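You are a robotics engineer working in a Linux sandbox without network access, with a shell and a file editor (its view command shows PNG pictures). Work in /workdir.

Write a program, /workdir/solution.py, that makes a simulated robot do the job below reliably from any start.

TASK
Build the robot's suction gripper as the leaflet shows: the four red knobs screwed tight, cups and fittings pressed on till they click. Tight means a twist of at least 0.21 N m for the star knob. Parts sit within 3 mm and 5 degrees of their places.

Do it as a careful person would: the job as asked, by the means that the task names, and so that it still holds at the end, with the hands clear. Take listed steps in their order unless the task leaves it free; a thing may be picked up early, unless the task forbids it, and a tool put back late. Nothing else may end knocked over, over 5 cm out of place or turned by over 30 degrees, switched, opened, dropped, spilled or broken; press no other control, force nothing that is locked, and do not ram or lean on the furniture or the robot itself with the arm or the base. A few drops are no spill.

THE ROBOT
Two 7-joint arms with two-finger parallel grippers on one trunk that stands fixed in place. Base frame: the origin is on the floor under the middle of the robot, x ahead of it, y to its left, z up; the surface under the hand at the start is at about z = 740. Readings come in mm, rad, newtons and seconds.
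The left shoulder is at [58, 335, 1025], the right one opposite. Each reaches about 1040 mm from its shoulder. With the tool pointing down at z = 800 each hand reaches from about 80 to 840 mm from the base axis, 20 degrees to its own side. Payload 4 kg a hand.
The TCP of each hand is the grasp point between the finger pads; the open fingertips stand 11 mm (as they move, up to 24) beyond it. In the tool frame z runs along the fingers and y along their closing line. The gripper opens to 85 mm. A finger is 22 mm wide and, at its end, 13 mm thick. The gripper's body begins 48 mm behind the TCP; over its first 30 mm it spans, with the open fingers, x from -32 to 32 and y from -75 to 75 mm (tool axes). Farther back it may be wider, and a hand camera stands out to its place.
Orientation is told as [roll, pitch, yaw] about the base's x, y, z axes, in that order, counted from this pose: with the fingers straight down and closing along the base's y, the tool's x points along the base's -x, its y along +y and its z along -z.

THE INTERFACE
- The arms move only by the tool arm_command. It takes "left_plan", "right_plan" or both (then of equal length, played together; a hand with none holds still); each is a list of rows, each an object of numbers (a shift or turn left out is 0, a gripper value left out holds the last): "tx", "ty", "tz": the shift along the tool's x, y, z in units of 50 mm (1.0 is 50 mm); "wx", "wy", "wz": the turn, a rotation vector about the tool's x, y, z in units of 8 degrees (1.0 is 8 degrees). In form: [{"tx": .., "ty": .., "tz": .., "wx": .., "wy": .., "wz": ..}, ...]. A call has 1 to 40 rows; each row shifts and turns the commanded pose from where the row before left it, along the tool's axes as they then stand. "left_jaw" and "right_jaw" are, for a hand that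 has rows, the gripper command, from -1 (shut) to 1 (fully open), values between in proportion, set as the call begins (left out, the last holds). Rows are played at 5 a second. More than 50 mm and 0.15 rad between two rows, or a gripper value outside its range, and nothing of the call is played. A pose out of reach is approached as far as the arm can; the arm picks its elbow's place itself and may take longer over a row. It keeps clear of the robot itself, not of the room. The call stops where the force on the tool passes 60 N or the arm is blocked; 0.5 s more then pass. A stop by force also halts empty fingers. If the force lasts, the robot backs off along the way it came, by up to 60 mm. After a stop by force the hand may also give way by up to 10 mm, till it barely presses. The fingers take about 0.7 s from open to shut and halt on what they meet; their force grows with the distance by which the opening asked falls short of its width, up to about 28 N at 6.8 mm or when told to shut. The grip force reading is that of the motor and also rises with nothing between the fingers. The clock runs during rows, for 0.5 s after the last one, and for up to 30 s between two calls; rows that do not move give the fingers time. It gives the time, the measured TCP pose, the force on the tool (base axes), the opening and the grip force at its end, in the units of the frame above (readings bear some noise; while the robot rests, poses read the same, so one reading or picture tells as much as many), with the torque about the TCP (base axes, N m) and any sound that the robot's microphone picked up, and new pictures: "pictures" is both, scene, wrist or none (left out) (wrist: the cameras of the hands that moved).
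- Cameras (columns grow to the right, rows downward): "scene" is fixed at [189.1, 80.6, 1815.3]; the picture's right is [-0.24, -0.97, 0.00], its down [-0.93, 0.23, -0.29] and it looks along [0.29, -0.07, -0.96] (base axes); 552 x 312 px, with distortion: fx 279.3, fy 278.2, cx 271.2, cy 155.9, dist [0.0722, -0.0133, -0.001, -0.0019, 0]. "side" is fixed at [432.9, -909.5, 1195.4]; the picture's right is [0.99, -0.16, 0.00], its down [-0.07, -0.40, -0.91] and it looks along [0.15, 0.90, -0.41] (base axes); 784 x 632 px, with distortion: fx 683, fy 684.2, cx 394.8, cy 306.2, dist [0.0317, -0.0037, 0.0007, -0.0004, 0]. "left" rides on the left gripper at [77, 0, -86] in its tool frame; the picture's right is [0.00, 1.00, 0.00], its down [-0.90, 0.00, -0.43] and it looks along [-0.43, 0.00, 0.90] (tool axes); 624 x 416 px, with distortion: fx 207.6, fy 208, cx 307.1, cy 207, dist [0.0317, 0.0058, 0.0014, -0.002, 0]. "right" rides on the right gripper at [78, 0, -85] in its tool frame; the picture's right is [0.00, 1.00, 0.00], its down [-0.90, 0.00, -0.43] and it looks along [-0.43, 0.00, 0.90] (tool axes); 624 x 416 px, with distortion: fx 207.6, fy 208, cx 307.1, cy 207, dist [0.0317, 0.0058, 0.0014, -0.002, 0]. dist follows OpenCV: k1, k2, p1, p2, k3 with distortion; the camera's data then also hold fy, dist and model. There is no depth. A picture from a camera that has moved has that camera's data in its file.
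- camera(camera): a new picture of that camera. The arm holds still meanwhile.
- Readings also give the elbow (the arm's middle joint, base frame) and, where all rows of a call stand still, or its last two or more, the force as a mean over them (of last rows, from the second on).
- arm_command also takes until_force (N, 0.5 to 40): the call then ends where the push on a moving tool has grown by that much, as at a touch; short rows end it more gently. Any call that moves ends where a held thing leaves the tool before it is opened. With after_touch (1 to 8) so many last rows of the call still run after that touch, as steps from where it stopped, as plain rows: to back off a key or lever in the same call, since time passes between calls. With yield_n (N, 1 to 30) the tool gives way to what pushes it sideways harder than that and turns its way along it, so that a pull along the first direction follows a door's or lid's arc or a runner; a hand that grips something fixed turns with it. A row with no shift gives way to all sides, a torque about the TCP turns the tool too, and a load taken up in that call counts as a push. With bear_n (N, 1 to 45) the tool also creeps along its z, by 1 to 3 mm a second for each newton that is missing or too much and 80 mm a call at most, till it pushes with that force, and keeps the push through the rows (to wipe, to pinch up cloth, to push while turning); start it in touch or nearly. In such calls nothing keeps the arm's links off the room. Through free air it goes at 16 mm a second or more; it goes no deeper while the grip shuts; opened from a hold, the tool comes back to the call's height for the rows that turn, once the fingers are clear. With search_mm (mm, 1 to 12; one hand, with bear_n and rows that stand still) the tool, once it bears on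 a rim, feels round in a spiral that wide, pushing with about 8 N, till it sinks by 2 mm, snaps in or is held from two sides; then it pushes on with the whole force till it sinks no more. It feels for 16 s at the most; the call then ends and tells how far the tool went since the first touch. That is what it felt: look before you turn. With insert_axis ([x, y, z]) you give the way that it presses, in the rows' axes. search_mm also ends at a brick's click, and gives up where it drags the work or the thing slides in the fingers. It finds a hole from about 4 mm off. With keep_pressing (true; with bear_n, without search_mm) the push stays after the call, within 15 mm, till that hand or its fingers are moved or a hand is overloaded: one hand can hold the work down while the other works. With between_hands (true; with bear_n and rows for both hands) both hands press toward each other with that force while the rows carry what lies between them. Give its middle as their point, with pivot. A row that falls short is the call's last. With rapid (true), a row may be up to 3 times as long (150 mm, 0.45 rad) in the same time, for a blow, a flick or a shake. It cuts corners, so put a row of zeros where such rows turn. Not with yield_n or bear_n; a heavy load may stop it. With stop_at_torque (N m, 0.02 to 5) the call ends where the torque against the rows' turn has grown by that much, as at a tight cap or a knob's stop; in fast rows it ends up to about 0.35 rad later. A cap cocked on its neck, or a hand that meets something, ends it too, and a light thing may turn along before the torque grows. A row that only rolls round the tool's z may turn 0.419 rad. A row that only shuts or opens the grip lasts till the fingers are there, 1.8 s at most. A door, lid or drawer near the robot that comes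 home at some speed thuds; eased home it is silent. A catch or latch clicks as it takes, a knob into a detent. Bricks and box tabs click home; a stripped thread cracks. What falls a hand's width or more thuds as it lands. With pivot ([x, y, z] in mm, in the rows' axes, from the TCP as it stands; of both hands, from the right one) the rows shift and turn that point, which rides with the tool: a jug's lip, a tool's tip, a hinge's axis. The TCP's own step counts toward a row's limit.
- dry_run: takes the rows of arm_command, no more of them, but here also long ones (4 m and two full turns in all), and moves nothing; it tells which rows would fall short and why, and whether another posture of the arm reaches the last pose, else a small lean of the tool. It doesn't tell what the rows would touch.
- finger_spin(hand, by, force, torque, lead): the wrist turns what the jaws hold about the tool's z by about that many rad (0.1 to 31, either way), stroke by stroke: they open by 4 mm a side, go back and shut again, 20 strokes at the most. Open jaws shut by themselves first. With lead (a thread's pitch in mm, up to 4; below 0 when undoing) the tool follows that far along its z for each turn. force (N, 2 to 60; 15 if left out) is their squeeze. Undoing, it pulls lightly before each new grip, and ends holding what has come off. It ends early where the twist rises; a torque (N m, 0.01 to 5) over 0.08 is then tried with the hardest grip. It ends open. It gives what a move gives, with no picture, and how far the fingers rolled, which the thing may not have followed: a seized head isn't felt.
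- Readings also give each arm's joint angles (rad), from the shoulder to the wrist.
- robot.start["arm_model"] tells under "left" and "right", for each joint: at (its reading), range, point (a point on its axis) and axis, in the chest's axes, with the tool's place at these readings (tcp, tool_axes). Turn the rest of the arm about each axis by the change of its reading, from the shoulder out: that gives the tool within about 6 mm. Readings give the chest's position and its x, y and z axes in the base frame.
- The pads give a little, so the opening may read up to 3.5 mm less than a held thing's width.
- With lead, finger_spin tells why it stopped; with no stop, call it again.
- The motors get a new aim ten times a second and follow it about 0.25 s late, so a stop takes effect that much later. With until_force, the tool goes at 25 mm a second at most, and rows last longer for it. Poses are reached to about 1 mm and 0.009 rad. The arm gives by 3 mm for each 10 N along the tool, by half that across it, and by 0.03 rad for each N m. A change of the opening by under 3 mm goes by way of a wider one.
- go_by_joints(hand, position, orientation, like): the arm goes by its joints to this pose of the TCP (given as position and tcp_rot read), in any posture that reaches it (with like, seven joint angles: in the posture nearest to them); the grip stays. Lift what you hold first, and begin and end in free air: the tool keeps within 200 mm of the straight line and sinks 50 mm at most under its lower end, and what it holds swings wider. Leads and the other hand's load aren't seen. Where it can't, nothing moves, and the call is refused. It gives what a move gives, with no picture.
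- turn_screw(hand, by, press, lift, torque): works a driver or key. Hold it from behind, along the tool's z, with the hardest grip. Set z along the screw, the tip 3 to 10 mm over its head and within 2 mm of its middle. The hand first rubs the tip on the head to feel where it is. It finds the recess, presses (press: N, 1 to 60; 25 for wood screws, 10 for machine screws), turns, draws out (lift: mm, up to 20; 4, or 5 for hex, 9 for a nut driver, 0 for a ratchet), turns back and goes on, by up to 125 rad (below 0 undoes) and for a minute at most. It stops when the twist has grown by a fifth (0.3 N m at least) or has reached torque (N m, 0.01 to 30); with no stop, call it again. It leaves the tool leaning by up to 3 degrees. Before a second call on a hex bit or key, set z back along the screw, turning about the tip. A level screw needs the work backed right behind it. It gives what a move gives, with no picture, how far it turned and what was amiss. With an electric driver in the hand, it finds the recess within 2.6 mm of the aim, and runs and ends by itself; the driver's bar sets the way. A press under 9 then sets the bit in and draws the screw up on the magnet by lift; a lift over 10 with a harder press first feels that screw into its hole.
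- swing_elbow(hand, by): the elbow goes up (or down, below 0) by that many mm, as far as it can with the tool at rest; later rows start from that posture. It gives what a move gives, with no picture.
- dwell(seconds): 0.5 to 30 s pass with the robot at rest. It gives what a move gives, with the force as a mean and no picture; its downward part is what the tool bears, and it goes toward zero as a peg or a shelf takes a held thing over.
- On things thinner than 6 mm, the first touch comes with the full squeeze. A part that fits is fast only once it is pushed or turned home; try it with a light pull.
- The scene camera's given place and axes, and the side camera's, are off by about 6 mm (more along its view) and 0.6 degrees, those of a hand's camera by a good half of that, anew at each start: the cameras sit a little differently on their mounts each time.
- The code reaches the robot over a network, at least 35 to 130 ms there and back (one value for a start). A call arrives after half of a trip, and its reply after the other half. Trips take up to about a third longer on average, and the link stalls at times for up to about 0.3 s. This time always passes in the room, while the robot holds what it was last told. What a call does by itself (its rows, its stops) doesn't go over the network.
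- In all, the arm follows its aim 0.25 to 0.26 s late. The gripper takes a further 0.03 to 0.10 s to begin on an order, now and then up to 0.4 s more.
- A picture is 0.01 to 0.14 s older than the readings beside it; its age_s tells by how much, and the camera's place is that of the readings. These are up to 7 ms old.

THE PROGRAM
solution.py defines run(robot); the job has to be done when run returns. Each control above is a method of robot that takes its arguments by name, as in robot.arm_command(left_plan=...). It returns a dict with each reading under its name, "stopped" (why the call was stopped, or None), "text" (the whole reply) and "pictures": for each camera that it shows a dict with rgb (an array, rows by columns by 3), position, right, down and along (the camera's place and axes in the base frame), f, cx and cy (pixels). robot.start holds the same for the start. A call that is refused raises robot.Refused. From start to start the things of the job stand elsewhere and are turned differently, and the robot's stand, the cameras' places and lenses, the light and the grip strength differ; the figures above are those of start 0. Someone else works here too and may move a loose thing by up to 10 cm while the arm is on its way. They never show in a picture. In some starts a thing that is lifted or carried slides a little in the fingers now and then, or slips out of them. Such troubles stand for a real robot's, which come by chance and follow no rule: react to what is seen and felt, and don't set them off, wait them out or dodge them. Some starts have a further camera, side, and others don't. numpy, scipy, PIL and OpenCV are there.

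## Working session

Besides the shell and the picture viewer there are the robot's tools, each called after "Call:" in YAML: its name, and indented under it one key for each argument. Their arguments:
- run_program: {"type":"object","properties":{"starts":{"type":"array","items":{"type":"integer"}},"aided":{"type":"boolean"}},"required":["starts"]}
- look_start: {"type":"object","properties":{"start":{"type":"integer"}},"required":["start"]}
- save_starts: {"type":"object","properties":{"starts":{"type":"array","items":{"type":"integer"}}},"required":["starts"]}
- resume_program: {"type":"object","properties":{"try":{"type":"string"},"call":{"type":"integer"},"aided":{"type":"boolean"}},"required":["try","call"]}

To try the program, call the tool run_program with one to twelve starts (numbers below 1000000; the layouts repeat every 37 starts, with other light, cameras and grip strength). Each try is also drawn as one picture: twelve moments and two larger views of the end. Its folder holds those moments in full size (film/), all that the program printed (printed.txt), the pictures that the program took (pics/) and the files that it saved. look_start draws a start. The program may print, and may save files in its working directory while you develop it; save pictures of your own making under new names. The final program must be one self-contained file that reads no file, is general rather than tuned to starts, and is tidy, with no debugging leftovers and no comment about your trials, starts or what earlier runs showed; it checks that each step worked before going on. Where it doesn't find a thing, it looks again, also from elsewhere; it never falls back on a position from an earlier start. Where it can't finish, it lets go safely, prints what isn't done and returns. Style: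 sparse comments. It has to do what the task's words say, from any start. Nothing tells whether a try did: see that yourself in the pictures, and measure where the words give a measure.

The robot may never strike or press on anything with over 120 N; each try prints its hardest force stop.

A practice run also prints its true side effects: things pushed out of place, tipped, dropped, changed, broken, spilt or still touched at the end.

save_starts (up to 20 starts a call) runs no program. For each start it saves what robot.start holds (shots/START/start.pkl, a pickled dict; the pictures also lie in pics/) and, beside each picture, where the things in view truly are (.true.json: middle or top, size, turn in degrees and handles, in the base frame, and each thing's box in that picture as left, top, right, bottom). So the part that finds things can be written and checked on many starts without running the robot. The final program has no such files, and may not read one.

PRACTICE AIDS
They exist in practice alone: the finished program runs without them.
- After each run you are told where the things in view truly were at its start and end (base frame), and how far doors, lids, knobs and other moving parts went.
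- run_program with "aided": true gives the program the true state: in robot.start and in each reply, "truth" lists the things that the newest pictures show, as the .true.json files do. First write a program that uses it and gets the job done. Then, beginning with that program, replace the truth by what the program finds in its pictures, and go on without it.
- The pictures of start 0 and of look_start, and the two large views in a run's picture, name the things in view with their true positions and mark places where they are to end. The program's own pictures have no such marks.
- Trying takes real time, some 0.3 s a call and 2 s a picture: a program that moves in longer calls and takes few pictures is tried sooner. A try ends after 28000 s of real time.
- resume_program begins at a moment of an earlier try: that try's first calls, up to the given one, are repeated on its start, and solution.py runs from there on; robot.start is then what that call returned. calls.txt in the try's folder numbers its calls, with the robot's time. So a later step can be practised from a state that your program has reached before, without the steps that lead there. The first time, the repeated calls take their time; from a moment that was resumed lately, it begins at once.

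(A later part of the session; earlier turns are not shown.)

```bash
cd /workdir; cat src/e_arm.py src/f_plan.py
```

```text
# ---------------------------------------------------------------- arms

class Link:
    """Calls to the robot; keeps the last readings and the sounds heard."""

    def __init__(self, robot):
        self.robot, self.state, self.sounds = robot, robot.start, []

    def call(self, control, **arguments):
        try:
            reply = getattr(self.robot, control)(**arguments)
        except self.robot.Refused as refusal:
            raise Trouble(f"{control} was refused: {refusal}")
        if "left_position" in reply:
            self.state = reply
        self.sounds += [line for line in reply["text"].splitlines() if line.startswith("heard")]
        return reply

    def heard(self, *words):
        return any(word in line for line in self.sounds for word in words)


class Arm:
    REACH = 726.0

    def __init__(self, link, name):
        self.link, self.name = link, name
        self.side = 1 if name == "left" else -1
        model = link.state["arm_model"][name]
        chest = frame(link.state["chest position"], np.array(link.state["chest axes"]).T)
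        self.shoulder = apply(chest, model["point"][1])
        self.wrist_length = length(np.subtract(model["point"][5], model["tcp"]))
        self.aim = self.pose
        self.given_mount = self.mount = inverse(self.pose) @ View(link.state["pictures"][name]).given
        self.parked, self.lens = False, None

    def read(self, what):
        return np.array(self.link.state[f"{self.name}_{what}"], float)

    @property
    def pose(self):
        return frame(self.read("position"), Rotation.from_euler("xyz", self.read("tcp_rot")).as_matrix() @ TOOL_DOWN)

    @property
    def opening(self):
        return float(self.read("grip_width"))

    def spare_reach(self, poses):
        wrist = poses[..., :3, 3] - poses[..., :3, 2] * self.wrist_length
        distance = length(wrist - self.shoulder)
        return np.minimum(self.REACH - distance, distance - 272)

    def easy_yaw(self, position):
        """The yaw at which the last joint is in the middle of its range."""
        return bearing(position - self.shoulder) + self.side * 3.0

    def twist(self, poses):
        return wrap(yaw_of(poses) - self.easy_yaw(poses[..., :3, 3]))

    def within_reach(self, pose):
        """The pose, drawn towards the shoulder until it can be reached."""
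        inward = -heading(bearing(pose[:3, 3] - self.shoulder))
        for _ in range(80):
            if self.spare_reach(pose) > 0:
                break
            pose = shifted(pose, inward * 10)
        return pose

    def path(self, goals, step=40, swing=0.13, first=None):
        """Poses from the present aim through the goals; the yaw goes the way round that the wrist allows."""
        poses = [self.aim if first is None else first]
        joint = -self.side * self.read("joint angles")[6] if first is None else 0
        twist = joint + wrap(self.twist(poses[0]) - joint)
        for goal in goals:
            start = poses[-1]
            (yaw0, lean0), (yaw1, lean1) = yaw_and_lean(start[:3, :3]), yaw_and_lean(goal[:3, :3])
            way = goal[:3, 3] - start[:3, 3]
            drift = wrap(self.easy_yaw(goal[:3, 3]) - self.easy_yaw(start[:3, 3]))
            spin = wrap(yaw1 - yaw0)
            if abs(spin) > 0.3 or length(way) > 150:
                spin = self.twist(goal) - twist + drift
            twist += spin - drift
            count = int(max(length(way) / step, (abs(spin) + length(lean1 - lean0)) / swing) + 0.999) or 1
            poses += [frame(start[:3, 3] + way * f, tool_axes(yaw0 + spin * f, lean0 + (lean1 - lean0) * f))
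                      for f in np.arange(1, count + 1) / count]
            if goal is not goals[-1] and 15 < step < 50:
                poses.append(poses[-1])
        return poses

    @staticmethod
    def rows(poses):
        steps = [inverse(a) @ b for a, b in zip(poses, poses[1:])]
        return [dict(zip(("tx", "ty", "tz", "wx", "wy", "wz"),
                         map(float, (*s[:3, 3] / 50, *np.degrees(turn_vector(s[:3, :3])) / 8)))) for s in steps]

    def can_follow(self, goals):
        for coarse in (1, 2, 4, 8):
            rows = self.rows(self.path(goals, 120 * coarse, 0.35 * coarse))
            if len(rows) <= 40:
                break
        try:
            return "every row is in reach" in self.link.call("dry_run", **{f"{self.name}_plan": rows})["text"]
        except Trouble:
            return False

    def play(self, rows, opening=None, **options):
        self.parked = False
        if opening is not None:
            options[f"{self.name}_jaw"] = float(np.clip(opening / 42.5 - 1, -1, 1))
        return self.link.call("arm_command", **{f"{self.name}_plan": rows}, **options)

    def move(self, *goals, step=40, opening=None, **options):
        """Goes through the goals; tells whether it got to the last one."""
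        poses = self.path(goals, step)
        for first in range(0, len(poses) - 1, 40):
            stretch = poses[first:first + 41]
            reply = self.play(self.rows(stretch), opening, **options)
            if reply["stopped"] and "as was asked" in reply["stopped"]:
                origin, way = stretch[-2][:3, 3], stretch[-1][:3, 3] - stretch[-2][:3, 3]
                way /= length(way) + 1e-9
                self.aim = frame(origin + way * (way @ (self.pose[:3, 3] - origin)), stretch[-1][:3, :3])
                return False
            if reply["stopped"] or length(self.pose[:3, 3] - stretch[-1][:3, 3]) > 25 or "as far as" in reply["text"]:
                self.aim = self.pose
                return False
            self.aim = stretch[-1]
        return True

    def set_jaws(self, opening):
        self.play([{}], opening)
        return self.opening

    def look(self):
        reply = self.play([{}, {}], pictures="wrist")
        self.aim = self.pose
        return View(reply["pictures"][self.name], self)

    def rest_pose(self):
        spot = np.array([*self.shoulder[:2], TABLE + 350]) + heading(self.side * 0.75) * 440
        return frame(spot, tool_axes(self.easy_yaw(spot) - self.side))

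    def unwind(self):
        """At the rest pose, brings joints that have wandered far back to a plain posture."""
        joints = self.read("joint angles")
        if abs(joints[[0, 2, 4]]).max() > 1.9 or joints[[1, 5]].min() < 0:
            self.link.call("go_by_joints", hand=self.name, position=self.read("position").tolist(),
                           orientation=self.read("tcp_rot").tolist(), like=[self.side * 0.75, 0.4, 0, 1.4, 0, 1.4, self.side])
            self.aim = self.pose

    def shift(self, way, force=6, step=10):
        """Moves straight until the tool meets something; tells whether it went all the way."""
        return self.move(shifted(self.aim, way), step=step, until_force=force)

    def bear(self, rows, **options):
        reply = self.play(rows, **options)
        self.aim = self.pose
        return reply


# ---------------------------------------------------------------- planning

Plan = namedtuple("Plan", "cost arm part hold width opening skew way_out place")
Stroke = namedtuple("Stroke", "plan poses")

# For a grip from above: the width, the height at which the pads meet the part, and how far behind the fingertips.
GRIPS = {"boom": (22, 13, 5), "knob": (27, 15, 7), "cup": (39.5, 29, 18), "filter": (28, 21, 12),
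         "ejector": (24, 21, 10), "silencer": (17, 27, 12), "sensor": (19, 32, 13)}
ALONG = {"boom": (-27, -8, 12), "ejector": (0, -14, 14)}
LYING = {"knob": 90, "cup": 76, "silencer": 91.5, "sensor": 92.5}
MOST_TWIST, MOST_LEAN, STROKE = 2.45, 1.24, 4 * np.pi / 3
YAWS = np.array([frame(axes=turn_z(k * np.pi / 12)) for k in range(24)])
RISE = UP * np.array([0, 10, 20, 32, 45, 60, 80])[:, None]


class Slot:
    """Where a part belongs: on the hub or on another slot's part. It first touches entry mm higher."""

    def __init__(self, kind, base, position, entry, yaw=0.0):
        self.kind, self.base, self.entry, self.part = kind, base, entry, None
        self.offset = frame(position, turn_z(yaw))

    @property
    def pose(self):
        base = self.base
        if isinstance(base, Slot):
            base = base.part.pose if base.part else base.pose
        return base @ self.offset

    def bodies(self):
        return [(solid, self.pose) for solid in SHAPES[self.kind]]


def leaflet_steps(hub):
    booms = [Slot("boom", hub, heading(a) * (STUD_RADIUS + 37) + UP * PLATE_TOP, 24, a) for a in DIAGONALS]
    knobs = [Slot("knob", hub, heading(a) * STUD_RADIUS + UP * 82, 2) for a in DIAGONALS]
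    cups = [Slot("cup", boom, (38, 0, 21), 10) for boom in booms]
    ejector = Slot("ejector", hub, (0, 0, PLATE_TOP), 9, -np.pi / 2)
    return booms + knobs + cups + [Slot("filter", hub, (60, 0, PLATE_TOP), 11), ejector,
                                   Slot("silencer", ejector, (18, 0, 31), 10), Slot("sensor", hub, (-60, 0, PLATE_TOP), 10)]


def make_holds(width, facings, pitches, contacts, offsets):
    """Poses of the tool in a part's frame: every facing, pitch, point of contact and place of that on the pads."""
    axes = facings[:, None, :3, :3] @ turn(np.outer(pitches, [0, 1, 0])) @ TOOL_DOWN
    on_pad = np.array([(side, 0, fingertip(width) - depth) for side, depth in offsets])
    holds = np.tile(np.eye(4), (len(facings), len(pitches), len(contacts), len(offsets), 1, 1))
    holds[..., :3, :3] = axes[:, :, None, None]
    holds[..., :3, 3] = np.array(contacts, float)[:, None] - np.einsum("fpij,oj->fpoi", axes, on_pad)[:, :, None]
    return holds.reshape(-1, 4, 4)


def faces(kind):
    """The ways to clasp a part: width, frames whose y is the closing line, and points of contact."""
    width = GRIPS[kind][0]
    if kind == "boom":
        return [(width, YAWS[::12], [(x, 0, z) for x in (-46, -25, 0, 25, 46) for z in (5, 11)]),
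                (16, frame(axes=turn([np.pi / 2, 0, 0])) @ YAWS[::12], [(x, y, 8) for x in (-40, -15, 10) for y in (-5, 5)])]
    if kind == "ejector":
        return [(width, YAWS[::12], [(x, 0, z) for x in (-22, 0, 22) for z in (7, 15, 24)]),
                (60, YAWS[6::12], [(0, y, z) for y in (-4, 4) for z in (10, 20)])]
    heights = {"knob": (13, 17), "cup": (29,), "filter": (9, 21, 37), "silencer": (9, 20, 32), "sensor": (10, 24, 39)}
    return [(width, YAWS, [(0, 0, z) for z in heights[kind]])]


def swept_hand(width, opening):
    shut = hand_balls(width)
    return np.vstack([hand_balls(opening), shut[shut[:, 2] > 10]])


def least_gap(poses, ways, balls, bodies, cap=8.0):
    """The least gap over each pose shifted by each of the ways."""
    moved = np.repeat(np.reshape(poses, (-1, 1, 4, 4)), np.shape(ways)[-2], 1)
    moved[..., :3, 3] += ways
    return gaps(moved, balls, bodies, cap).reshape(moved.shape[:2]).min(1)


def backwards(poses, distances):
    return -poses[..., None, :3, 2] * np.array(distances)[:, None]


def lean_of(poses):
    return np.arccos(np.clip(-poses[..., 2, 2], -1, 1))


def strain(arm, poses, wanted_twist=0.0):
    """How awkward poses are for an arm; infinite where it cannot take them."""
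    spare, twist = arm.spare_reach(poses), arm.twist(poses)
    cost = 0.25 * (twist - wanted_twist) ** 2 + np.clip(1 - spare / 25, 0, 1) * 2
    return np.where((spare > 0) & (abs(twist) < MOST_TWIST) & (lean_of(poses) < MOST_LEAN), cost, np.inf)


def crowding(gap):
    return np.where(gap > 2.5, np.maximum(7 - gap, 0) * 0.5, np.inf)


def direct_plans(part, slot, arms, bodies):
    """Ways to take an upright part from above straight to its slot, the best first."""
    kind = part.kind
    if not part.upright or least_gap(part.pose, RISE[1:], part_balls(kind), bodies)[0] < 2.5:
        return []
    width, height, depth = GRIPS[kind]
    balls, symmetric, alongs = swept_hand(width, width + 14), kind not in ALONG, ALONG.get(kind, [0])
    facings = YAWS[::1 if kind in ROUND else 2 if symmetric else 12]
    plans = []
    for pitch, along in itertools.product([0] if kind == "knob" else [0, -0.2, 0.2, -0.4, 0.4, -0.6, 0.6], alongs):
        if plans and min(plan.cost for plan in plans) < 2.5 + 6 * abs(pitch):
            break
        holds = make_holds(width, facings, [pitch], [(along, 0, height)], [(0, depth)])
        places = slot.pose @ (YAWS @ holds[0] if symmetric else holds)
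        costs = []
        for poses, wanted in ((part.pose @ holds, 0.0), (places, STROKE / 2 * (kind == "knob"))):
            cost = np.array([strain(arm, poses, wanted) for arm in arms])
            usable = np.isfinite(cost).any(0)
            if usable.any():
                ways = np.concatenate([backwards(poses[usable], RISE[1:, 2]), np.tile(RISE, (usable.sum(), 1, 1))], 1)
                cost[:, usable] += crowding(least_gap(poses[usable], ways[:, -7 if pitch == 0 else 0:], balls, bodies))
            costs.append(cost)
        if kind == "knob":
            costs[0] += 1.5 * (np.arange(len(holds)) % 2)
        for arm, pick, place in zip(arms, *costs):
            for i in np.argsort(pick)[:4]:
                j = place.argmin() if symmetric else i
                cost = pick[i] + place[j] + 6 * abs(pitch) + 0.6 * (along != alongs[0])
                if np.isfinite(cost):
                    plans.append(Plan(cost, arm, part, holds[i], width, width + 14, 0.0, 0 * UP, places[j] @ inverse(holds[i])))
    return sorted(plans, key=lambda plan: plan.cost)


def disorder(kind, axes):
    """How many times a part with these axes has to be turned over before it stands upright."""
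    up = axes[..., 2, :3]
    return np.where(up[..., 2] > 0.9, 0, np.where((up[..., 2] < -0.6) | ((kind == "boom") & (abs(up[..., 1]) > 0.7)), 2, 1))


def grip_pose(part, hold, skew):
    """Where the tool grips; with a skew it is turned about the vertical, and the part turns as the jaws shut."""
    tool = part.pose @ hold
    contact = apply(tool, UP * 12)
    return frame(contact, turn_z(skew)) @ shifted(tool, -contact)


def loose_plans(part, arms, bodies):
    """Ways to take a part at any tilt of the hand, so that it can be set down upright, or nearer to that."""
    kind, options = part.kind, []
    goal = max(disorder(kind, part.pose) - 1, 0)
    lying = np.radians(LYING.get(kind, 90))
    offsets = [(0, 10), (0, 4), (-7, 4), (7, 4)]
    for width, facings, contacts in faces(kind):
        holds = make_holds(width, facings, np.radians(np.arange(-180, 180, 10)), contacts, offsets)
        base = np.tile([0, 0.5, 1, 1], len(holds) // 4) + 0.01 * length(holds[:, :3, 3] - MIDDLES[kind])
        facing = np.repeat(facings[:, :3, :3], len(holds) // len(facings), 0)
        for tilt, skew in itertools.product((0, lying, -lying), (0, 0.45, -0.45) if kind == "boom" else (0,)):
            rests = turn([0, tilt, 0]) @ facing.transpose(0, 2, 1)
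            poses = frame(axes=turn_z(skew)) @ shifted(part.pose, -part.middle) @ holds
            poses[:, :3, 3] += part.middle
            rest_lean = lean_of(rests @ holds[:, :3, :3])
            cost = base + 1.5 * (lean_of(poses) ** 2 + rest_lean ** 2) + 8 * abs(skew) + 10 * abs(poses[:, 2, 1])
            cost[(disorder(kind, rests) > goal) | (rest_lean > MOST_LEAN)] = np.inf
            costs = np.array([cost + strain(arm, poses) for arm in arms])
            opening = width + 10 + 60 * abs(skew)
            balls, usable = swept_hand(width, opening), np.flatnonzero(np.isfinite(costs).any(0))
            for some in (balls[::9], balls[::2]):
                usable = usable[gaps(poses[usable], some, bodies, cap=3.0) > 2.5]
            options += [(cost[i], arm, holds[i], width, opening, skew, rests[i], balls)
                        for arm, cost in zip(arms, costs) for i in usable if np.isfinite(cost[i])]
    plans = []
    for cost, arm, hold, width, opening, skew, rest, balls in sorted(options, key=lambda option: option[0])[:300]:
        if len(plans) >= 6 and cost > min(plan.cost for plan in plans) + 0.5 or len(plans) >= 20:
            break
        tool, place = grip_pose(part, hold, skew), resting(kind, rest, 0, 0)
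        cost += crowding(least_gap(tool, backwards(tool, (0, 12, 25, 45, 70)), balls, bodies)[0])
        if np.isfinite(cost) and gaps(place @ hold, balls, [])[0] > 3:
            way = way_out(part, hold, width, skew, arm, bodies)
            if way is not None:
                plans.append(Plan(float(cost), arm, part, hold, width, opening, skew, way, place))
    return sorted(plans, key=lambda plan: plan.cost)


def loaded_hand(kind, hold, width):
    return np.vstack([hand_balls(width), part_balls(kind, inverse(hold))])


def way_out(part, hold, width, skew, arm, bodies):
    """The level shift that takes a held part to where it can be lifted."""
    balls = loaded_hand(part.kind, hold, width)
    tool = shifted(grip_pose(part, hold, skew), UP * 2.5)
    least = min(gaps(tool, balls, bodies)[0], 2.0) - 0.8
    if least_gap(tool, RISE[1:], balls, bodies)[0] > 3:
        return 0 * UP
    for far in (20, 35, 50, 70, 100):
        ways = YAWS[:, :3, 0] * far
        ends = np.array([shifted(tool, way) for way in ways])
        room = least_gap(ends, RISE[1:], balls, bodies, 10.0) + np.minimum(arm.spare_reach(ends), 0)
        for i in np.argsort(-room)[:6]:
            if room[i] > 7 and least_gap(tool, np.linspace(0 * UP, ways[i], 12), balls, bodies)[0] > least:
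                return ways[i]
    return None


def rake_strokes(part, booms, arms, hub, bodies_without):
    """Ways to draw a part from under the plate with the side of a boom that is held by one end."""
    local = apply(inverse(hub), part.middle)
    axis = abs(local[:2]).argmax()
    outward = hub[:3, axis] * np.sign(local[axis])
    need = PLATE_HALF + 30 - abs(local[axis])
    skin = apply(part.pose, SKINS[part.kind])
    options = []
    for end, pitch, facing in itertools.product((1, -1), (0, -0.25, 0.25, -0.5, 0.5, -0.75, 0.75), YAWS[::12]):
        hold = make_holds(22, facing[None], [pitch], [(44 * end, 0, 12)], [(0, 6)])[0]
        for angle, overlap, side in itertools.product(np.arange(-1.0, 1.01, 0.125), (14, 7), (1, -1)):
            push = turn_z(angle) @ outward
            ahead = np.cross(UP, push) * side
            back = ((skin - part.middle) @ push).min() - 11 - 3
            start = frame((*(part.middle + push * back - ahead * (55 - overlap))[:2], TABLE + 14.5), turn_z(bearing(ahead * -end))) @ hold
            entry = next(far for far in range(20, 400, 10)
                         if abs(apply(inverse(hub), part.middle + push * back + ahead * (overlap - far))[:2]).max() > PLATE_HALF + 22)
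            poses = np.array([shifted(start, -ahead * entry), start, shifted(start, push * (need / np.cos(angle) + 3))])
            for arm in arms:
                cost = strain(arm, poses).max() + 3 * angle ** 2 + 3 * abs(pitch) + (overlap < 10) + (end < 0)
                if np.isfinite(cost):
                    options.append((cost, arm, hold, poses, push))
    strokes, picks = [], {}
    for cost, arm, hold, poses, push in sorted(options, key=lambda option: option[0]):
        if (arm, id(hold)) not in picks:
            costs = [strain(arm, boom.pose @ hold)
                     + crowding(least_gap(boom.pose @ hold, RISE, swept_hand(22, 36), bodies_without(boom))[0])
                     + crowding(least_gap(boom.pose, RISE[1:], part_balls("boom"), bodies_without(boom))[0]) for boom in booms]
            picks[arm, id(hold)] = booms[np.argmin(costs)] if booms and np.isfinite(min(costs)) else None
        boom = picks[arm, id(hold)]
        if boom is None:
            continue
        bodies, balls = bodies_without(boom, part), loaded_hand("boom", hold, 22)
        first, start, last = poses[:, :3, 3]
        ways = np.vstack([np.linspace(first, start, 9), np.linspace(start, last, 6), first + RISE]) - start
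        if (gaps(poses[1], balls, bodies, cap=4.0)[0] > 2.2 and least_gap(poses[1], ways, balls, bodies)[0] > 2.2
                and least_gap(poses[1], ways[:9], balls, part.bodies())[0] > 1.5
                and least_gap(part.pose, UP * 9 + np.linspace(0 * UP, last - start, 5), part_balls(part.kind),
                              [body for body in bodies if body[0] not in HUB_TOP])[0] > 1):
            strokes.append(Stroke(Plan(cost, arm, boom, hold, 22, 36, 0.0, 0 * UP, resting("boom", np.eye(3), 0, 0)), poses))
            if len(strokes) == 4:
                break
    return strokes


def free_places(world, slots, arms, plan, slot, avoid):
    """Clear places, the nearest first, where a held part can be set down and later be taken to its slot."""
    arm, part, kind = plan.arm, plan.part, plan.part.kind
    bodies = world.bodies(part) + [body for later in slots if not later.part for body in later.bodies()]
    x, y = np.mgrid[TABLE_NEAR:TABLE_FAR:25, -TABLE_SIDE:TABLE_SIDE:25].reshape(2, -1)
    spots = apply(world.hub, np.stack([x, y, 0 * x + 12], 1))
    radius = length((SKINS[kind] - MIDDLES[kind])[:, :2]).max()
    room = distances(spots, bodies, cap=150.0) - radius
    usable = world.on_table(spots, radius + 35) & (room > 32) & (np.hypot(x, y) > 215 + radius)
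    cost = length(spots - arm.pose[:3, 3]) + 0.4 * np.hypot(x, y) + 5 * np.maximum(60 - room, 0)
    for other in avoid:
        cost += 1000 * (length(spots - other.middle) < 230 + radius)
    balls = swept_hand(plan.width, plan.opening)
    for spot in spots[usable][np.argsort(cost[usable])]:
        places = frame((*spot[:2], 0)) @ YAWS @ resting(kind, plan.place[:3, :3], 0, 0)
        tools = places @ plan.hold
        costs = strain(arm, tools) + 0.3 * wrap(yaw_of(tools) - yaw_of(arm.pose)) ** 2
        for i in np.argsort(costs)[:3]:
            ways = np.vstack([backwards(tools[i], (0, 25, 50)), RISE[2::2]])
            if costs[i] < 3.5 and least_gap(tools[i], ways, balls, bodies, 14.0)[0] >= min(gaps(tools[i], balls, [])[0], 12) - 0.1:
                if slot is None or disorder(kind, places[i]) or any(
                        other.cost < 9 for other in direct_plans(Part(kind, places[i]), slot, arms, world.bodies(part))):
                    yield places[i]
                    break


def routes(arm, goal, balls, bodies, hub):
    """Clear ways from the arm's aim to a goal, the lowest first: up, across and down."""
    start = arm.aim

    def gap(first, *goals):
        poses = np.array(arm.path(goals, 12, 0.1, first))
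        return gaps(poses, balls, bodies).min() if arm.spare_reach(poses).min() > min(arm.spare_reach(start), 0) - 12 else -np.inf

    leave, arrive = np.minimum(gaps([start, goal], balls, bodies), 3.5) - 1.5
    if gap(start, goal) > 14:
        yield [goal]
    middle = apply(inverse(hub), (start[:3, 3] + goal[:3, 3]) / 2)
    for lift, detour in itertools.product((0, 25, 50, 80, 120, 170, 230, 290), (False, True)):
        z = min(max(start[2, 3], goal[2, 3]) + lift, TABLE + 380)
        up, over = arm.within_reach(at_height(start, z)), arm.within_reach(at_height(goal, z))
        across = [over]
        if detour:
            spot = apply(hub, (middle[0] - 130, middle[1], z - TABLE))
            across.insert(0, arm.within_reach(frame(spot, tool_axes(arm.easy_yaw(spot) + (arm.twist(up) + arm.twist(over)) / 2))))
        if gap(up, *across) > 14 and gap(start, up) > leave and gap(over, goal) > arrive:
            yield [up, *across, goal]


def visibility(arm, poses, points, hub):
    """How well the hand's camera would show each point from each pose of the tool, from 0 to 1."""
    cameras = poses @ arm.mount
    local = (points - cameras[:, None, :3, 3]) @ cameras[:, :3, :3]
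    u, v = np.moveaxis(arm.lens.project(local, np.eye(4)).astype(int), -1, 0)
    clear = grow(np.pad(arm.lens.hand, 1, constant_values=1), 18) == 0
    seen = clear[np.clip(v, 0, len(clear) - 1), np.clip(u, 0, clear.shape[1] - 1)] & (local[..., 2] > 60)
    eyes, points = apply(inverse(hub), cameras[:, :3, 3])[:, None], apply(inverse(hub), points)
    for z in (PLATE_UNDER, PLATE_TOP):
        crossing = points + (eyes - points) * ((z - points[:, 2]) / (eyes[..., 2] - points[:, 2]))[..., None]
        seen &= (abs(crossing[..., :2]).max(-1) > PLATE_HALF + 2) | (points[:, 2] > z)
    return seen * np.clip(1.5 - length(local) / 380, 0.05, 1)


def viewpoints(arm, points, weights, world, random, earlier=None):
    """Poses of the tool with their worth for a look at the weighted points, from another side than an earlier eye."""
    count = 1500
    focus = points[random.choice(len(points), count, p=weights / weights.sum())]
    azimuth, zenith = random.uniform(-np.pi, np.pi, count), random.uniform(0.45, 1.15, count)
    outward = np.stack([np.cos(azimuth), np.sin(azimuth), 0 * azimuth], 1)
    sight = outward * np.sin(zenith)[:, None] + UP * np.cos(zenith)[:, None]
    lean = np.maximum(zenith - random.uniform(0.3, 0.9, count), 0)
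    poses = np.tile(np.eye(4), (count, 1, 1))
    poses[:, :3, :3] = tool_axes((azimuth + np.pi + random.uniform(-0.9, 0.9, count))[:, None], np.cross(UP, outward) * lean[:, None])
    poses[:, :3, 3] = focus + sight * random.uniform(160, 340, (count, 1)) - poses[:, :3, :3] @ arm.mount[:3, 3]
    worth = np.exp(-0.05 * strain(arm, poses) - 0.15 * lean - length(poses[:, :3, 3] - arm.aim[:3, 3]) / 4000)
    if earlier is not None:
        worth *= np.minimum(length(sight - (earlier - focus) / length(earlier - focus)[:, None]), 0.9) ** 2
    usable = np.flatnonzero(worth)[:400]
    usable = usable[gaps(poses[usable], hand_balls(85), world.bodies(), cap=25.0) > 22]
    chief = np.argsort(-weights)[:500]
    worth = worth[usable] * (visibility(arm, poses[usable], points[chief], world.hub) @ weights[chief])
    return [(worth[i], arm, poses[usable[i]]) for i in np.argsort(-worth)[:5] if worth[i] > 0]
```

```bash
cd /workdir; cat src/g_job.py
```

```text
# ---------------------------------------------------------------- the job

def another_first(choices, part):
    first = part.failures // 2 % len(choices)
    return choices[first:] + choices[:first]


class Job:
    def __init__(self, robot):
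        self.link = Link(robot)
        self.both = [Arm(self.link, name) for name in ("left", "right")]
        self.random = np.random.default_rng(0)
        self.arms, self.slots = [], []
        self.world = self.held = self.as_gripped = None

    # ------------------------------------------------------------ moving

    def park(self, arm):
        if not arm.parked:
            if self.world and self.world.leaflet is not None:
                self.go(arm, arm.rest_pose(), alone=False)
            else:
                self.fly(arm, arm.rest_pose())
            arm.unwind()
            arm.parked = True

    def fly(self, arm, *goals):
        """Moves high above the table, for as long as it is not known what stands there."""
        up = at_height(arm.aim, max(arm.aim[2, 3], TABLE + 300))
        self.follow(arm, [arm.within_reach(pose) for pose in (up, *goals)], opening=85)

    def make_way_for(self, arm):
        self.park(self.both[self.both[0] is arm])

    def route(self, arm, goal, then=()):
        """A clear way to the goal from which the arm can also go on through further poses, or None."""
        self.make_way_for(arm)
        return self.own_route(arm, goal, then)

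    def own_route(self, arm, goal, then=()):
        if self.held:
            balls, bodies = loaded_hand(self.held.part.kind, self.held.hold, self.held.width), self.world.bodies(self.held.part)
        else:
            balls, bodies = hand_balls(arm.opening), self.world.bodies()
        for way in itertools.islice(routes(arm, goal, balls, bodies, self.world.hub), 3):
            if arm.can_follow(way + list(then)):
                return way
        return None

    def follow(self, arm, way, opening=None):
        arrived = arm.move(*way, opening=opening)
        self.check_grip()
        if not arrived:
            raise Trouble("the arm was stopped on its way")

    def go(self, arm, goal, then=(), alone=True):
        way = self.route(arm, goal, then) if alone else self.own_route(arm, goal)
        if way is None:
            raise Trouble("there is no clear way for the arm")
        self.follow(arm, way)

    # ------------------------------------------------------------ looking

    def find_hub(self):
        views = [View(picture) for name, picture in self.link.state["pictures"].items() if name != "side"]
        for arm in self.both:
            self.park(arm)
        for attempt in range(3):
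            hub = spot_plate(views)
            self.arms = [arm for arm in self.both if hub is not None
                         and arm.spare_reach(frame(hub[:3, 3] + UP * 130, TOOL_DOWN)) > -25]
            circled = [view for arm in self.arms for view in self.circle(arm, hub[:3, 3], attempt * 0.2)]
            hub = calibrate(hub, circled) if circled else None
            if hub is not None:
                self.world = World(face_filter_side(hub, circled))
                return circled
            for arm, y in itertools.product(self.both, (120, 380)):
                views.append(self.look_down(arm, np.array([450 + 60 * attempt, arm.side * y, TABLE + 330]), 0))
        raise Trouble("the hub was not found")

    def circle(self, arm, centre, phase):
        self.make_way_for(arm)
        self.fly(arm)
        for twist, z in ((0, 300), (-2.3, 200), (-0.8, 150), (0.8, 200), (2.3, 150)):
            yaw = arm.easy_yaw(centre) + arm.side * twist * (1 - phase)
            arm.move(arm.within_reach(frame(centre + UP * z - heading(yaw) * (z - 190) * 0.6, tool_axes(yaw))), opening=85)
            yield arm.look()

    def look_down(self, arm, spot, twist):
        self.make_way_for(arm)
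        self.fly(arm, frame(spot, tool_axes(arm.easy_yaw(spot) + twist)))
        return arm.look()

    def survey(self):
        views = self.find_hub()
        world = self.world
        for side, y in itertools.product((-1, 1), (60, 270, 480)):
            arm, spot = max(self.arms, key=lambda arm: arm.side * side), apply(world.hub, (80, side * y, 305))
            twist = wrap(bearing(world.hub[:3, 1] * side) - arm.easy_yaw(spot))
            views.append(self.look_down(arm, spot, np.clip(twist, -2.3, 2.3)))
        for arm in self.arms:
            own = [view for view in views if view.arm is arm]
            world.tints[arm] = table_tint(own, world.hub)
            arm.lens = [world.prepare(view) for view in own][0]
        world.find_leaflet(views)
        world.discover(views[::-1])
        self.slots = leaflet_steps(world.hub)
        self.search(views)

    def look(self, arm):
        view = self.world.prepare(arm.look())
        if not self.held:
            self.world.revise(view)
        return view

    def look_at(self, points, weights=None, earlier=None):
        weights = np.ones(len(points)) if weights is None else weights
        choices = [choice for arm in self.arms for choice in viewpoints(arm, points, weights, self.world, self.random, earlier)]
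        for _, arm, pose in sorted(choices, key=lambda choice: -choice[0] * (0.85 if choice[1].parked else 1)):
            way = self.route(arm, pose)
            if way:
                self.follow(arm, way)
                if arm.opening < 80:
                    arm.set_jaws(85)
                return self.look(arm)
        raise Trouble("there is no place to look from")

    def search(self, seen=()):
        """Looks for the missing parts: where they were last, under the plate, and all over the table."""
        world = self.world
        x, y = np.mgrid[TABLE_NEAR + 20:TABLE_FAR:22, -TABLE_SIDE + 20:TABLE_SIDE:22].reshape(2, -1)
        out = np.maximum(abs(x), abs(y))
        points = apply(world.hub, np.stack([x, y, np.where(out < 62, PLATE_TOP + 12, 16)], 1))
        weights = world.on_table(points) * np.where((out > 62) & (out < 105), 10.0, 0.3 if seen else 0.1)
        for kind in set(world.missing()) & set(world.last_seen):
            weights *= 1 + 2000 * np.exp(-length((points - world.last_seen[kind])[:, :2]) / 40) / np.where(weights > 1, 100, 1)
        for turn_number in range(len(seen) + 16):
            if not world.missing():
                return
            view = seen[turn_number] if turn_number < len(seen) else self.look_at(points, weights)
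            if turn_number >= len(seen):
                world.discover([view], spills=not seen)
            weights *= 1 - 0.9 * visibility(view.arm, view.tool[None], points, world.hub)[0]

    def examine(self, part):
        """Settles from two sides how a part lies."""
        points = apply(part.pose, SKINS[part.kind][::5])
        first = self.look_at(points)
        views = [first, self.look_at(points, earlier=first.pose[:3, 3])]
        if part in self.world.parts:
            self.world.settle(part, views)

    # ------------------------------------------------------------ gripping

    def check_grip(self):
        held = self.held
        if held and held.arm.opening < held.width - 6:
            self.held = None
            held.arm.set_jaws(held.opening)
            self.world.forget(held.part, held.arm.pose[:3, 3])
            raise Trouble(f"the {held.part.kind} slipped out of the fingers")

    def choose(self, plans, further=lambda plan: []):
        """Takes the hand to the first of the plans that the arm can carry out."""
        for plan in plans:
            tool = grip_pose(plan.part, plan.hold, plan.skew)
            out = shifted(tool, plan.way_out)
            way = self.route(plan.arm, shifted(tool, -65 * tool[:3, 2]), [tool, out, shifted(out, UP * 25)] + further(plan))
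            if way:
                self.follow(plan.arm, way)
                return plan
        raise Trouble("the arm cannot take any of the planned grips")

    def pick(self, plan):
        arm, part, world = plan.arm, plan.part, self.world
        expected = part.pose
        arm.set_jaws(plan.opening)
        self.look(arm)
        if part not in world.parts or length(apply(part.pose, SKINS[part.kind]).mean(0) - apply(expected, SKINS[part.kind]).mean(0)) > 5:
            raise Trouble(f"the {part.kind} is not where it was")
        if part.kind not in ALONG and part.upright:
            part.pose = frame(part.pose[:3, 3], expected[:3, :3])
        tool = grip_pose(part, plan.hold, plan.skew)
        arm.move(shifted(tool, -50 * tool[:3, 2]))
        if not arm.move(tool, step=10, until_force=6) or abs(arm.set_jaws(0) - plan.width + 0.5) > 3.5:
            arm.set_jaws(plan.opening)
            arm.shift(-55 * tool[:3, 2])
            part.sureness, part.examined = 0, False
            raise Trouble(f"the {part.kind} was not gripped")
        pose, closing = arm.pose @ inverse(plan.hold), arm.pose[:3, 1]
        miss = part.middle - apply(pose, MIDDLES[part.kind])
        part.pose = shifted(pose, (miss - closing * (miss @ closing)) * ([0, 0, 1] if plan.skew else 1))
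        self.held = plan
        view = self.look(arm)
        window = world.window(view, part, 8)
        _, pose = refine([window], part.pose, np.array([[*np.cross(closing, UP), 0, 0, 0]]), step=1.5, finest=0.05)
        match, _, pixels = window.judge(pose)
        debug("in-hand", part.kind, "match %.2f" % match, (pose[:3, 3] - part.pose[:3, 3]) @ arm.pose[:3, :3], "miss", miss @ arm.pose[:3, :3])
        if match > 0.8 and pixels > 150 and length(pose[:3, 3] - part.pose[:3, 3]) < 5:
            part.pose = pose
        self.held = plan._replace(hold=inverse(part.pose) @ arm.pose)
        self.as_gripped = Part(part.kind, part.pose), view, world.masks(view, part.middle, part)("red" if part.kind == "knob" else "blue")
        for way in [UP * 2.5, plan.way_out] * int(plan.way_out.any()) + [UP * 20]:
            clear = arm.shift(way, 8)
            self.check_grip()
            if not clear:
                raise Trouble(f"the {part.kind} caught on something")

    def check_hold(self):
        """Compares a picture of the held part with how it was gripped."""
        held = self.held
        view = self.look(held.arm)
        self.check_grip()
        return not slid(*self.as_gripped, view)

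    def release(self):
        held, self.held = self.held, None
        held.arm.set_jaws(held.opening)
        held.arm.shift(-30 * held.arm.aim[:3, 2], 8)
        held.arm.move(shifted(held.arm.aim, -25 * held.arm.aim[:3, 2]))

    def set_down(self, slot=None, avoid=()):
        held = self.held
        arm, part = held.arm, held.part
        for place in itertools.islice(free_places(self.world, self.slots, self.arms, held, slot, avoid), 8):
            way = self.route(arm, shifted(place @ held.hold, UP * 25), [place @ held.hold])
            if way:
                break
        else:
            raise Trouble(f"there is no place to set the {part.kind} down")
        self.follow(arm, way)
        firm = self.check_hold()
        if arm.move(shifted(place @ held.hold, UP * 12), step=5, until_force=3):
            arm.shift(-UP * 20, 3, step=3)
        self.check_grip()
        part.pose = resting(part.kind, place[:3, :3], *apply(arm.pose @ inverse(self.held.hold), MIDDLES[part.kind])[:2])
        part.sureness, part.examined = 0, firm and part.upright
        self.release()
        self.look(arm)

    # ------------------------------------------------------------ making room

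    def forecast(self):
        """Goes through the open slots in thought; gives the plans for the first and the parts that will be hard to get at."""
        waiting = self.world.loose()
        built, first, blocked = self.world.bodies(*waiting), None, []
        for slot in (slot for slot in self.slots if not slot.part):
            parts = sorted((part for part in waiting if part.kind == slot.kind),
                           key=lambda part: length(part.middle - slot.pose[:3, 3]) + 200 * part.failures)
            plans = []
            for part in parts:
                plans = direct_plans(part, slot, self.arms, built + [b for other in waiting if other is not part for b in other.bodies()])
                if plans:
                    break
            if parts:
                waiting.remove(plans[0].part if plans else parts[0])
                blocked += [(parts[0], slot)] * (not plans)
            first = plans if first is None else first
            built = built + slot.bodies()
        return first, blocked

    def rescue(self, part, slot, behind=()):
        """Moves a part, or else one that is in its way, to where it is easier to get at."""
        world = self.world
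        if part.sureness < 0.3:
            self.look_at(apply(part.pose, SKINS[part.kind][::5]))
            if part not in world.parts:
                return
        booms = [boom for boom in world.loose("boom") if boom is not part and boom.upright]
        covered = abs(world.local(part.middle)[:2]).max() < PLATE_HALF + 12 and part.middle[2] < TABLE + PLATE_UNDER
        plans = loose_plans(part, self.arms, world.bodies(part))
        if covered and (not plans or plans[0].cost > 6.5 or part.failures % 2):
            strokes = rake_strokes(part, booms, self.arms, world.hub, world.bodies)
            if strokes:
                return self.rake(part, another_first(strokes, part))
        if plans:
            self.pick(self.choose(another_first(plans[:8] + plans[8::3], part)))
            return self.set_down(slot, behind)
        near = sorted((other for other in world.loose() if other not in (part, *behind)), key=lambda other: length(other.middle - part.middle))
        for count in range(1, min(len(near), 6) * (len(behind) < 2)):
            def without(*parts):
                return world.bodies(*parts, *near[:count])
            if loose_plans(part, self.arms, without(part)) or covered and rake_strokes(part, booms, self.arms, world.hub, without):
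                return self.rescue(near[count - 1], None, (*behind, part))
        raise Trouble(f"the {part.kind} cannot be got at")

    def rake(self, part, strokes):
        plan = self.choose([stroke.plan for stroke in strokes], lambda plan: next(list(s.poses) for s in strokes if s.plan is plan))
        self.pick(plan)
        arm = plan.arm
        first, start, last = next(stroke.poses for stroke in strokes if stroke.plan is plan) @ inverse(plan.hold) @ self.held.hold
        self.go(arm, shifted(first, UP * 20))
        if not self.check_hold():
            raise Trouble("the boom slid in the fingers")
        arm.move(first)
        entered = arm.move(start, step=10, until_force=5)
        if entered:
            arm.move(last, step=3, until_force=8)
            way = arm.aim[:3, 3] - start[:3, 3]
            part.pose, part.examined = shifted(part.pose, way * max(1 - 3 / (length(way) + 1e-9), 0)), False
            arm.move(start, step=10, until_force=6)
        part.sureness = 0
        arm.move(first, step=10, until_force=6)
        self.check_grip()
        arm.shift(UP * 20)
        self.set_down(avoid=[part])
        if not entered:
            raise Trouble(f"the boom did not get behind the {part.kind}")

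    # ------------------------------------------------------------ fitting

    def mount(self, slot, plans):
        def over(plan, hold):
            return shifted(plan.place @ hold, UP * (slot.entry + 18))

        plans = sorted(plans, key=lambda plan: plan.cost + 0.8 * plan.arm.parked)
        plan = self.choose(another_first(plans[:8], plans[0].part), lambda plan: [over(plan, plan.hold), plan.place @ plan.hold])
        self.pick(plan)
        arm, part = plan.arm, plan.part
        self.go(arm, over(plan, self.held.hold))
        if not self.check_hold() and part.failures % 3 < 2:
            raise Trouble(f"the {part.kind} slid in the fingers")
        seat, errors = plan.place @ self.held.hold, []
        for height in (9, 6, 3):
            arm.move(shifted(seat, UP * (slot.entry + height)), step=5, until_force=5)
            errors.append(arm.pose[:3, 3] - arm.aim[:3, 3])
        aim = shifted(seat, -np.mean(errors, 0))
        self.link.sounds.clear()
        fit = {"boom": self.lay_boom, "knob": self.screw_knob}.get(part.kind, self.press_on)
        try:
            fit(arm, slot, seat, aim)
        except Trouble:
            if self.held:
                arm.shift(UP * (seat[2, 3] + slot.entry + 18 - arm.aim[2, 3]), 10)
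            raise
        part.pose, part.mounted, slot.part = shifted(slot.pose, -UP * 6 * (part.kind == "knob")), True, part
        self.release()

    def touch(self, arm, seat, aim, force):
        """Lowers the part onto its seat; tells how far above that it stopped."""
        arm.move(at_height(aim, arm.aim[2, 3]))
        arm.move(shifted(aim, -UP * 2.5), step=3, until_force=force)
        self.check_grip()
        debug("touch", arm.pose[:3, 3] - seat[:3, 3], arm.read("contact_force"))
        return arm.pose[2, 3] - seat[2, 3]

    def lay_boom(self, arm, slot, seat, aim):
        if self.touch(arm, seat, aim, 5) > 2:
            arm.bear([{}] * 5, bear_n=9, search_mm=4)
            if self.touch(arm, seat, frame((*arm.pose[:2, 3], aim[2, 3]), aim[:3, :3]), 6) > 2:
                raise Trouble("the boom did not go onto its stud")

    def holds_fast(self, arm):
        """Tries a light pull."""
        arm.move(at_height(arm.aim, arm.pose[2, 3]))
        before = arm.aim
        fast = not arm.shift(UP * 5, 3.5, step=1.5)
        self.check_grip()
        if fast:
            arm.move(before)
        return fast

    def press_on(self, arm, slot, seat, aim):
        self.touch(arm, seat, aim, 5)
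        for options in (dict(bear_n=22, search_mm=4), dict(bear_n=35)):
            if not self.link.heard("snap", "click") and ("search_mm" in options or arm.pose[2, 3] - seat[2, 3] < slot.entry - 3):
                arm.bear([{}] * 6, **options)
                self.check_grip()
                debug("press", arm.pose[:3, 3] - seat[:3, 3], self.link.sounds)
        if not self.link.heard("snap", "click") and not (arm.pose[2, 3] - seat[2, 3] < 2 and self.holds_fast(arm)):
            raise Trouble(f"the {slot.kind} did not click")

    def screw_knob(self, arm, slot, seat, aim):
        offsets = [heading(a) * r for r, n in ((0, 1), (1.4, 6), (2.6, 9)) for a in np.arange(n) * 2 * np.pi / n]
        for offset in offsets:
            if self.touch(arm, seat, shifted(aim, offset), 3) < 1.1:
                break
            arm.move(at_height(arm.aim, aim[2, 3] + 4.5))
        else:
            raise Trouble("the knob did not go onto its stud")
        stud = slot.pose[:3, 3]
        start = shifted(at_height(arm.aim, arm.pose[2, 3]), -UP)
        axis = stud + aim[:3, 3] - seat[:3, 3] + offset
        turned = [frame(axis - UP * a / (2 * np.pi), turn_z(-a)) @ shifted(start, -axis) for a in np.linspace(0, STROKE, 30)]
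        arm.play(arm.rows([arm.aim] + turned))
        arm.aim = turned[-1]
        if not self.holds_fast(arm):
            raise Trouble("the knob's thread did not take")
        self.tighten(arm, slot, frame((*(stud + aim[:3, 3] - seat[:3, 3])[:2], arm.aim[2, 3]), arm.aim[:3, :3]))

    def tighten(self, arm, slot, centred):
        def roll(angle):
            return [{}] * 3 + [{"wz": np.degrees(angle / 11) / 8}] * 11

        held, self.held = self.held, None
        arm.move(centred, opening=held.opening - 2)
        for _ in range(7):
            arm.play([{"tz": 0.667 / 50}] + roll(-STROKE)[1:], held.opening - 2)
            reply = arm.play(roll(STROKE), 0, stop_at_torque=0.2)
            arm.aim = shifted(arm.aim, -UP * 0.667)
            if reply["stopped"]:
                break
        for _ in range(4):
            reply = self.link.call("finger_spin", hand=arm.name, by=12, force=20, torque=0.29, lead=1)
            arm.aim, self.held = arm.pose, held
            if "torque asked" in (reply["stopped"] or ""):
                return
        self.held = None
        raise Trouble("the knob did not get tight")

    # ------------------------------------------------------------ the whole

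    def let_go(self):
        """After trouble: puts down what is held, if need be on the spot."""
        for _ in range(2):
            try:
                self.check_grip()
                if self.held:
                    self.set_down()
            except Trouble as trouble:
                print(f"{trouble}.")
        if self.held:
            arm, part = self.held.arm, self.held.part
            arm.shift(UP * (TABLE - arm.aim[2, 3]), 3)
            self.world.forget(part, arm.pose[:3, 3])
            self.release()

    def rest(self, wanted=True):
        for arm in self.both * wanted:
            try:
                self.park(arm)
            except Trouble:
                arm.shift(-60 * arm.aim[:3, 2])
                arm.shift(UP * 60)

    def step(self, slot):
        world = self.world
        if world.last_seen or not world.loose(slot.kind):
            self.search()
            world.last_seen.clear()
        for part in world.loose():
            if not part.examined:
                return self.examine(part)
        plans, blocked = self.forecast()
        blocked = sorted((item for item in blocked if item[0].failures < 4 or item[1] is slot),
                         key=lambda item: (item[0].failures, -abs(world.local(item[0].middle)[:2]).max()))
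        if not blocked and not plans:
            raise Trouble(f"no {slot.kind} was found")
        part = blocked[0][0] if blocked else plans[0].part
        debug("step", slot.kind, part.kind, world.local(part.middle), "blocked", len(blocked))
        try:
            self.rescue(*blocked[0]) if blocked else self.mount(slot, plans)
        except Trouble:
            part.failures += 1
            raise

    def build(self):
        self.survey()
        for slot in self.slots:
            troubles = 0
            for _ in range(60):
                if slot.part or troubles >= 14:
                    break
                try:
                    self.step(slot)
                except Trouble as trouble:
                    print(f"{trouble}; trying again.")
                    troubles += 1
                    self.let_go()
                    self.rest(troubles % 2 == 0)
            if not slot.part:
                raise Trouble(f"a {slot.kind} could not be fitted")


def run(robot):
    job = Job(robot)
    try:
        job.build()
    except Trouble as trouble:
        print(f"Stopping: {trouble}.")
    job.rest()
    undone = [slot.kind for slot in job.slots if not slot.part] if job.slots else list(COUNTS)
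    print("Not fitted: " + ", ".join(undone) + "." if undone else "The gripper is built.")
```

```bash
cd /workdir; cat src/dev.py src/t_stop.py st.sh seg.sh sv.py q11.py q8.py; ls; ls runs 2>/dev/null | tail
```

```text
# ---- development wrapper
import pickle, time
np.set_printoptions(suppress=True, precision=2, linewidth=200)
_look, _n = Arm.look, [0]
def _save(self, *a, **k):
    v = _look(self, *a, **k)
    pickle.dump(dict(pic=self.link.state['pictures'][self.name], tool=v.tool, opening=v.opening, arm=self.name, mount=self.mount,
                     given=self.given_mount, truth=self.link.state.get('truth')), open(f'v{_n[0]:03d}.pkl', 'wb'))
    _n[0] += 1
    return v
Arm.look = _save
_call = Link.call
LIMIT = [2200]
_log = open('log.txt', 'w')
def _logged(self, control, **a):
    r = _call(self, control, **a)
    if r.get('time', 0) > LIMIT[0]: raise SystemError('time limit')
    h = a.get('hand') or ('left' if 'left_plan' in a else 'right')
    opts = {k: (round(v, 2) if isinstance(v, float) else v) for k, v in a.items() if not k.endswith('plan')}
    if 'left_position' in r:
        _log.write(f"{r['time']} {control[:6]} {h[0]} n{len(a.get(h + '_plan', []))} {opts} p{r[h + '_position']} r{r[h + '_tcp_rot']} F{r[h + '_contact_force']} Tz{r[h + '_torque'][2]} w{r[h + '_grip_width']} j{np.round(r[h + '_joint angles'], 1).tolist()} v{_n[0]}\n")
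    for l in r['text'].split('\n'):
        if not l.startswith(('left_', 'right_', 'time', 'chest')) and 'joints allow' not in l and l.strip(): _log.write('    | ' + l[:260] + '\n')
    _log.flush()
    return r
Link.call = _logged

_job = [None]
def debug(*a):
    t = _job[0].link.state['time'] if _job[0] else 0
    line = '%.0f ' % t + ' '.join(str(x) for x in a)
    _log.write('#### ' + line + '\n'); _log.flush()
_print = print
def print(*a):
    _print(*a); debug('PRINT', *a)
_init = Job.__init__
def _init2(self, robot):
    _init(self, robot); _job[0] = self
Job.__init__ = _init2
_pick = Job.pick
def _pick2(self, plan):
    debug('pick', plan.part.kind, plan.arm.name, 'cost %.1f' % plan.cost, 'lean %.0f' % np.degrees(lean_of(plan.part.pose @ plan.hold)), plan.way_out)
    _pick(self, plan)
Job.pick = _pick2
_chk = Job.check_hold
def _chk2(self):
    h = self.held.hold
    r = _chk(self)
    T = [t for t in (self.link.state.get('truth') or []) if self.held.part.kind in t['name']]
    if T:
        p = self.held.part; top = SKINS[p.kind][:, 2].max()
        m = apply(self.held.arm.pose @ inverse(h), UP * top / 2)
        t = min(T, key=lambda t: length(np.array(t['centre']) - m))
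        debug('truth-in-hand (tool axes)', (np.array(t['centre']) - m) @ self.held.arm.pose[:3, :3])
    return r
Job.check_hold = _chk2
_run = run
def run(robot):
    t0 = time.time()
    try:
        _run(robot)
    except Exception:
        import traceback; e = traceback.format_exc(); print(e[-60:] if 'SystemError' in e else e[-1200:])
    j = _job[0]
    if j.world: pickle.dump(j.world.hub, open('hub.pkl', 'wb')); pickle.dump({a.name: a.mount for a in j.arms}, open('mounts.pkl', 'wb'))
    print('real %.0f sim %.0f cpu %.0f' % (time.time() - t0, j.link.state['time'], time.process_time()))
_mount = Job.mount
def _mount2(self, slot, plans):
    raise SystemError('stop at first mount')
Job.mount = _mount2
LIMIT[0] = 750
for r in "$@"; do echo "== $r"; grep '^####' runs/$r/log.txt | grep ' step \|PRINT\|settle\| pick ' | cut -c6- | sed -E 's/\[array.*//; s/blocked /b/; s/(\.[0-9])[0-9]+/\1/g; s/  +/ /g; s/\[0\. 0\. 0\.\]//; s/step [a-z]+ /> /; s/; trying again//' | cut -c1-90 | awk '/ pick /{printf " | %s %s %s/%s",$3,$4,$6,$8;next}{printf "\n%s",$0}END{print ""}' | tail -n +2 | head -${N:-40}; done
# seg.sh run t0 t1 [width]
awk -v a=$2 -v b=$3 '$1=="####"{if($2>=a&&$2<=b)print;p=0;next} /^    \|/{if(p)print;next} $1>=a&&$1<=b{p=1;print;next}{p=0}' runs/$1/log.txt | grep -v 'every row' | sed -E 's/ arm_co//; s/; the commanded pose.*//; s/the force on the tool changed by as much as was asked/TOUCH/; s/\(left hand\)|\(right hand\)//; s/, /,/g; s/ j\[[^]]*\]//' | cut -c1-${4:-170}
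# sv.py run cols scale crop(x0,y0,x1,y1|-) idx...
import sys,pickle,cv2,numpy as np
r,cols,sc,crop=sys.argv[1],int(sys.argv[2]),float(sys.argv[3]),sys.argv[4];ims=[]
for i in sys.argv[5:]:
    d=pickle.load(open(f'runs/{r}/v{int(i):03d}.pkl','rb'));im=d['pic']['rgb'][:,:,::-1].copy()
    if crop!='-': x0,y0,x1,y1=map(int,crop.split(','));im=im[y0:y1,x0:x1]
    im=cv2.resize(im,None,fx=sc,fy=sc,interpolation=cv2.INTER_CUBIC);cv2.putText(im,i,(4,16),0,.6,(0,255,255),2);ims.append(im)
while len(ims)%cols: ims.append(ims[0]*0)
cv2.imwrite('v/a.png',np.vstack([np.hstack(ims[k:k+cols]) for k in range(0,len(ims),cols)]))
from q7 import *
r=sys.argv[1];V,w=setup(r);w.parts=[Part(k,frame(np.array(t['centre'])-UP*SKINS[k][:,2].max()/2,turn_z(np.radians(t['yaw'])))) for t in truth(int(r.split('start')[1])%37) for k in [kindof(t['name'])] if k]
print('leaflet',w.local(w.leaflet[:3,3]),np.degrees(bearing(w.leaflet[:3,0])),len(V))
I=list(map(int,sys.argv[2:]));ims=[cv2.resize(overlay(w.prepare(V[i]),w),None,fx=.42,fy=.42,interpolation=cv2.INTER_AREA) for i in I]
for i,im in zip(I,ims): cv2.putText(im,str(i),(4,16),0,.6,(0,255,255),2)
while len(ims)%3: ims.append(ims[0]*0)
cv2.imwrite('v/a.png',np.vstack([np.hstack(ims[k:k+3]) for k in range(0,len(ims),3)]))
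from q7 import *
out=[]
for a in sys.argv[1:]:
    r,i,k,x,y=a.split(',');i=int(i);V,w=setup(r);v=w.prepare(V[i]);w.parts=true_parts(r,i)
    p=min([p for p in w.parts if p.kind==k],key=lambda p:length(w.local(p.middle)[:2]-[float(x),float(y)]))
    cx,cy=v.project(p.middle).astype(int);c=KEY_COLOUR[k]
    m=v.maps[c];u=w.masks(v,p.middle,p)(c)
    crop=lambda im:cv2.resize(np.pad(im,((60,60),(60,60),(0,0)))[cy:cy+120,cx:cx+120],None,fx=3,fy=3,interpolation=cv2.INTER_NEAREST)
    out.append(np.vstack([crop(np.clip((v.rgb[:,:,::-1]/255.)**.6*255,0,255).astype(np.uint8)),crop(np.stack([u*120,m*255,silhouette(v,p.bodies())*120],2).astype(np.uint8))]))
    s=(silhouette(v,p.bodies())>u);px=v.rgb[s];print(a,np.percentile(px,[20,50,80],axis=0).tolist(),w.tints[v.arm])
cv2.imwrite('v/a.png',np.hstack(out))
__pycache__
base.py
c1.py
c2.py
c3.py
cal0.pkl
cal0.py
ed.py
f1.py
f2.py
f3.py
g1.py
g2.py
g3.py
h1.py
hubs.pkl
hubs_true.pkl
lay.py
lg.sh
lib.py
m1.py
m2.py
m3.py
mk.sh
mont.py
o1.txt
o2.txt
p1.py
pics
q1.py
q10.py
q11.py
q2.py
q3.py
q4.py
q5.py
q6.py
q7.py
q8.py
q9.py
runs
s1.py
s2.py
seg.sh
shots
solution.py
src
st.sh
start0
sv.py
tl.py
v
019_start2
019_start22
019_start33
019_start35
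020_start16
020_start21
020_start22
020_start29
020_start35
020_start4
```

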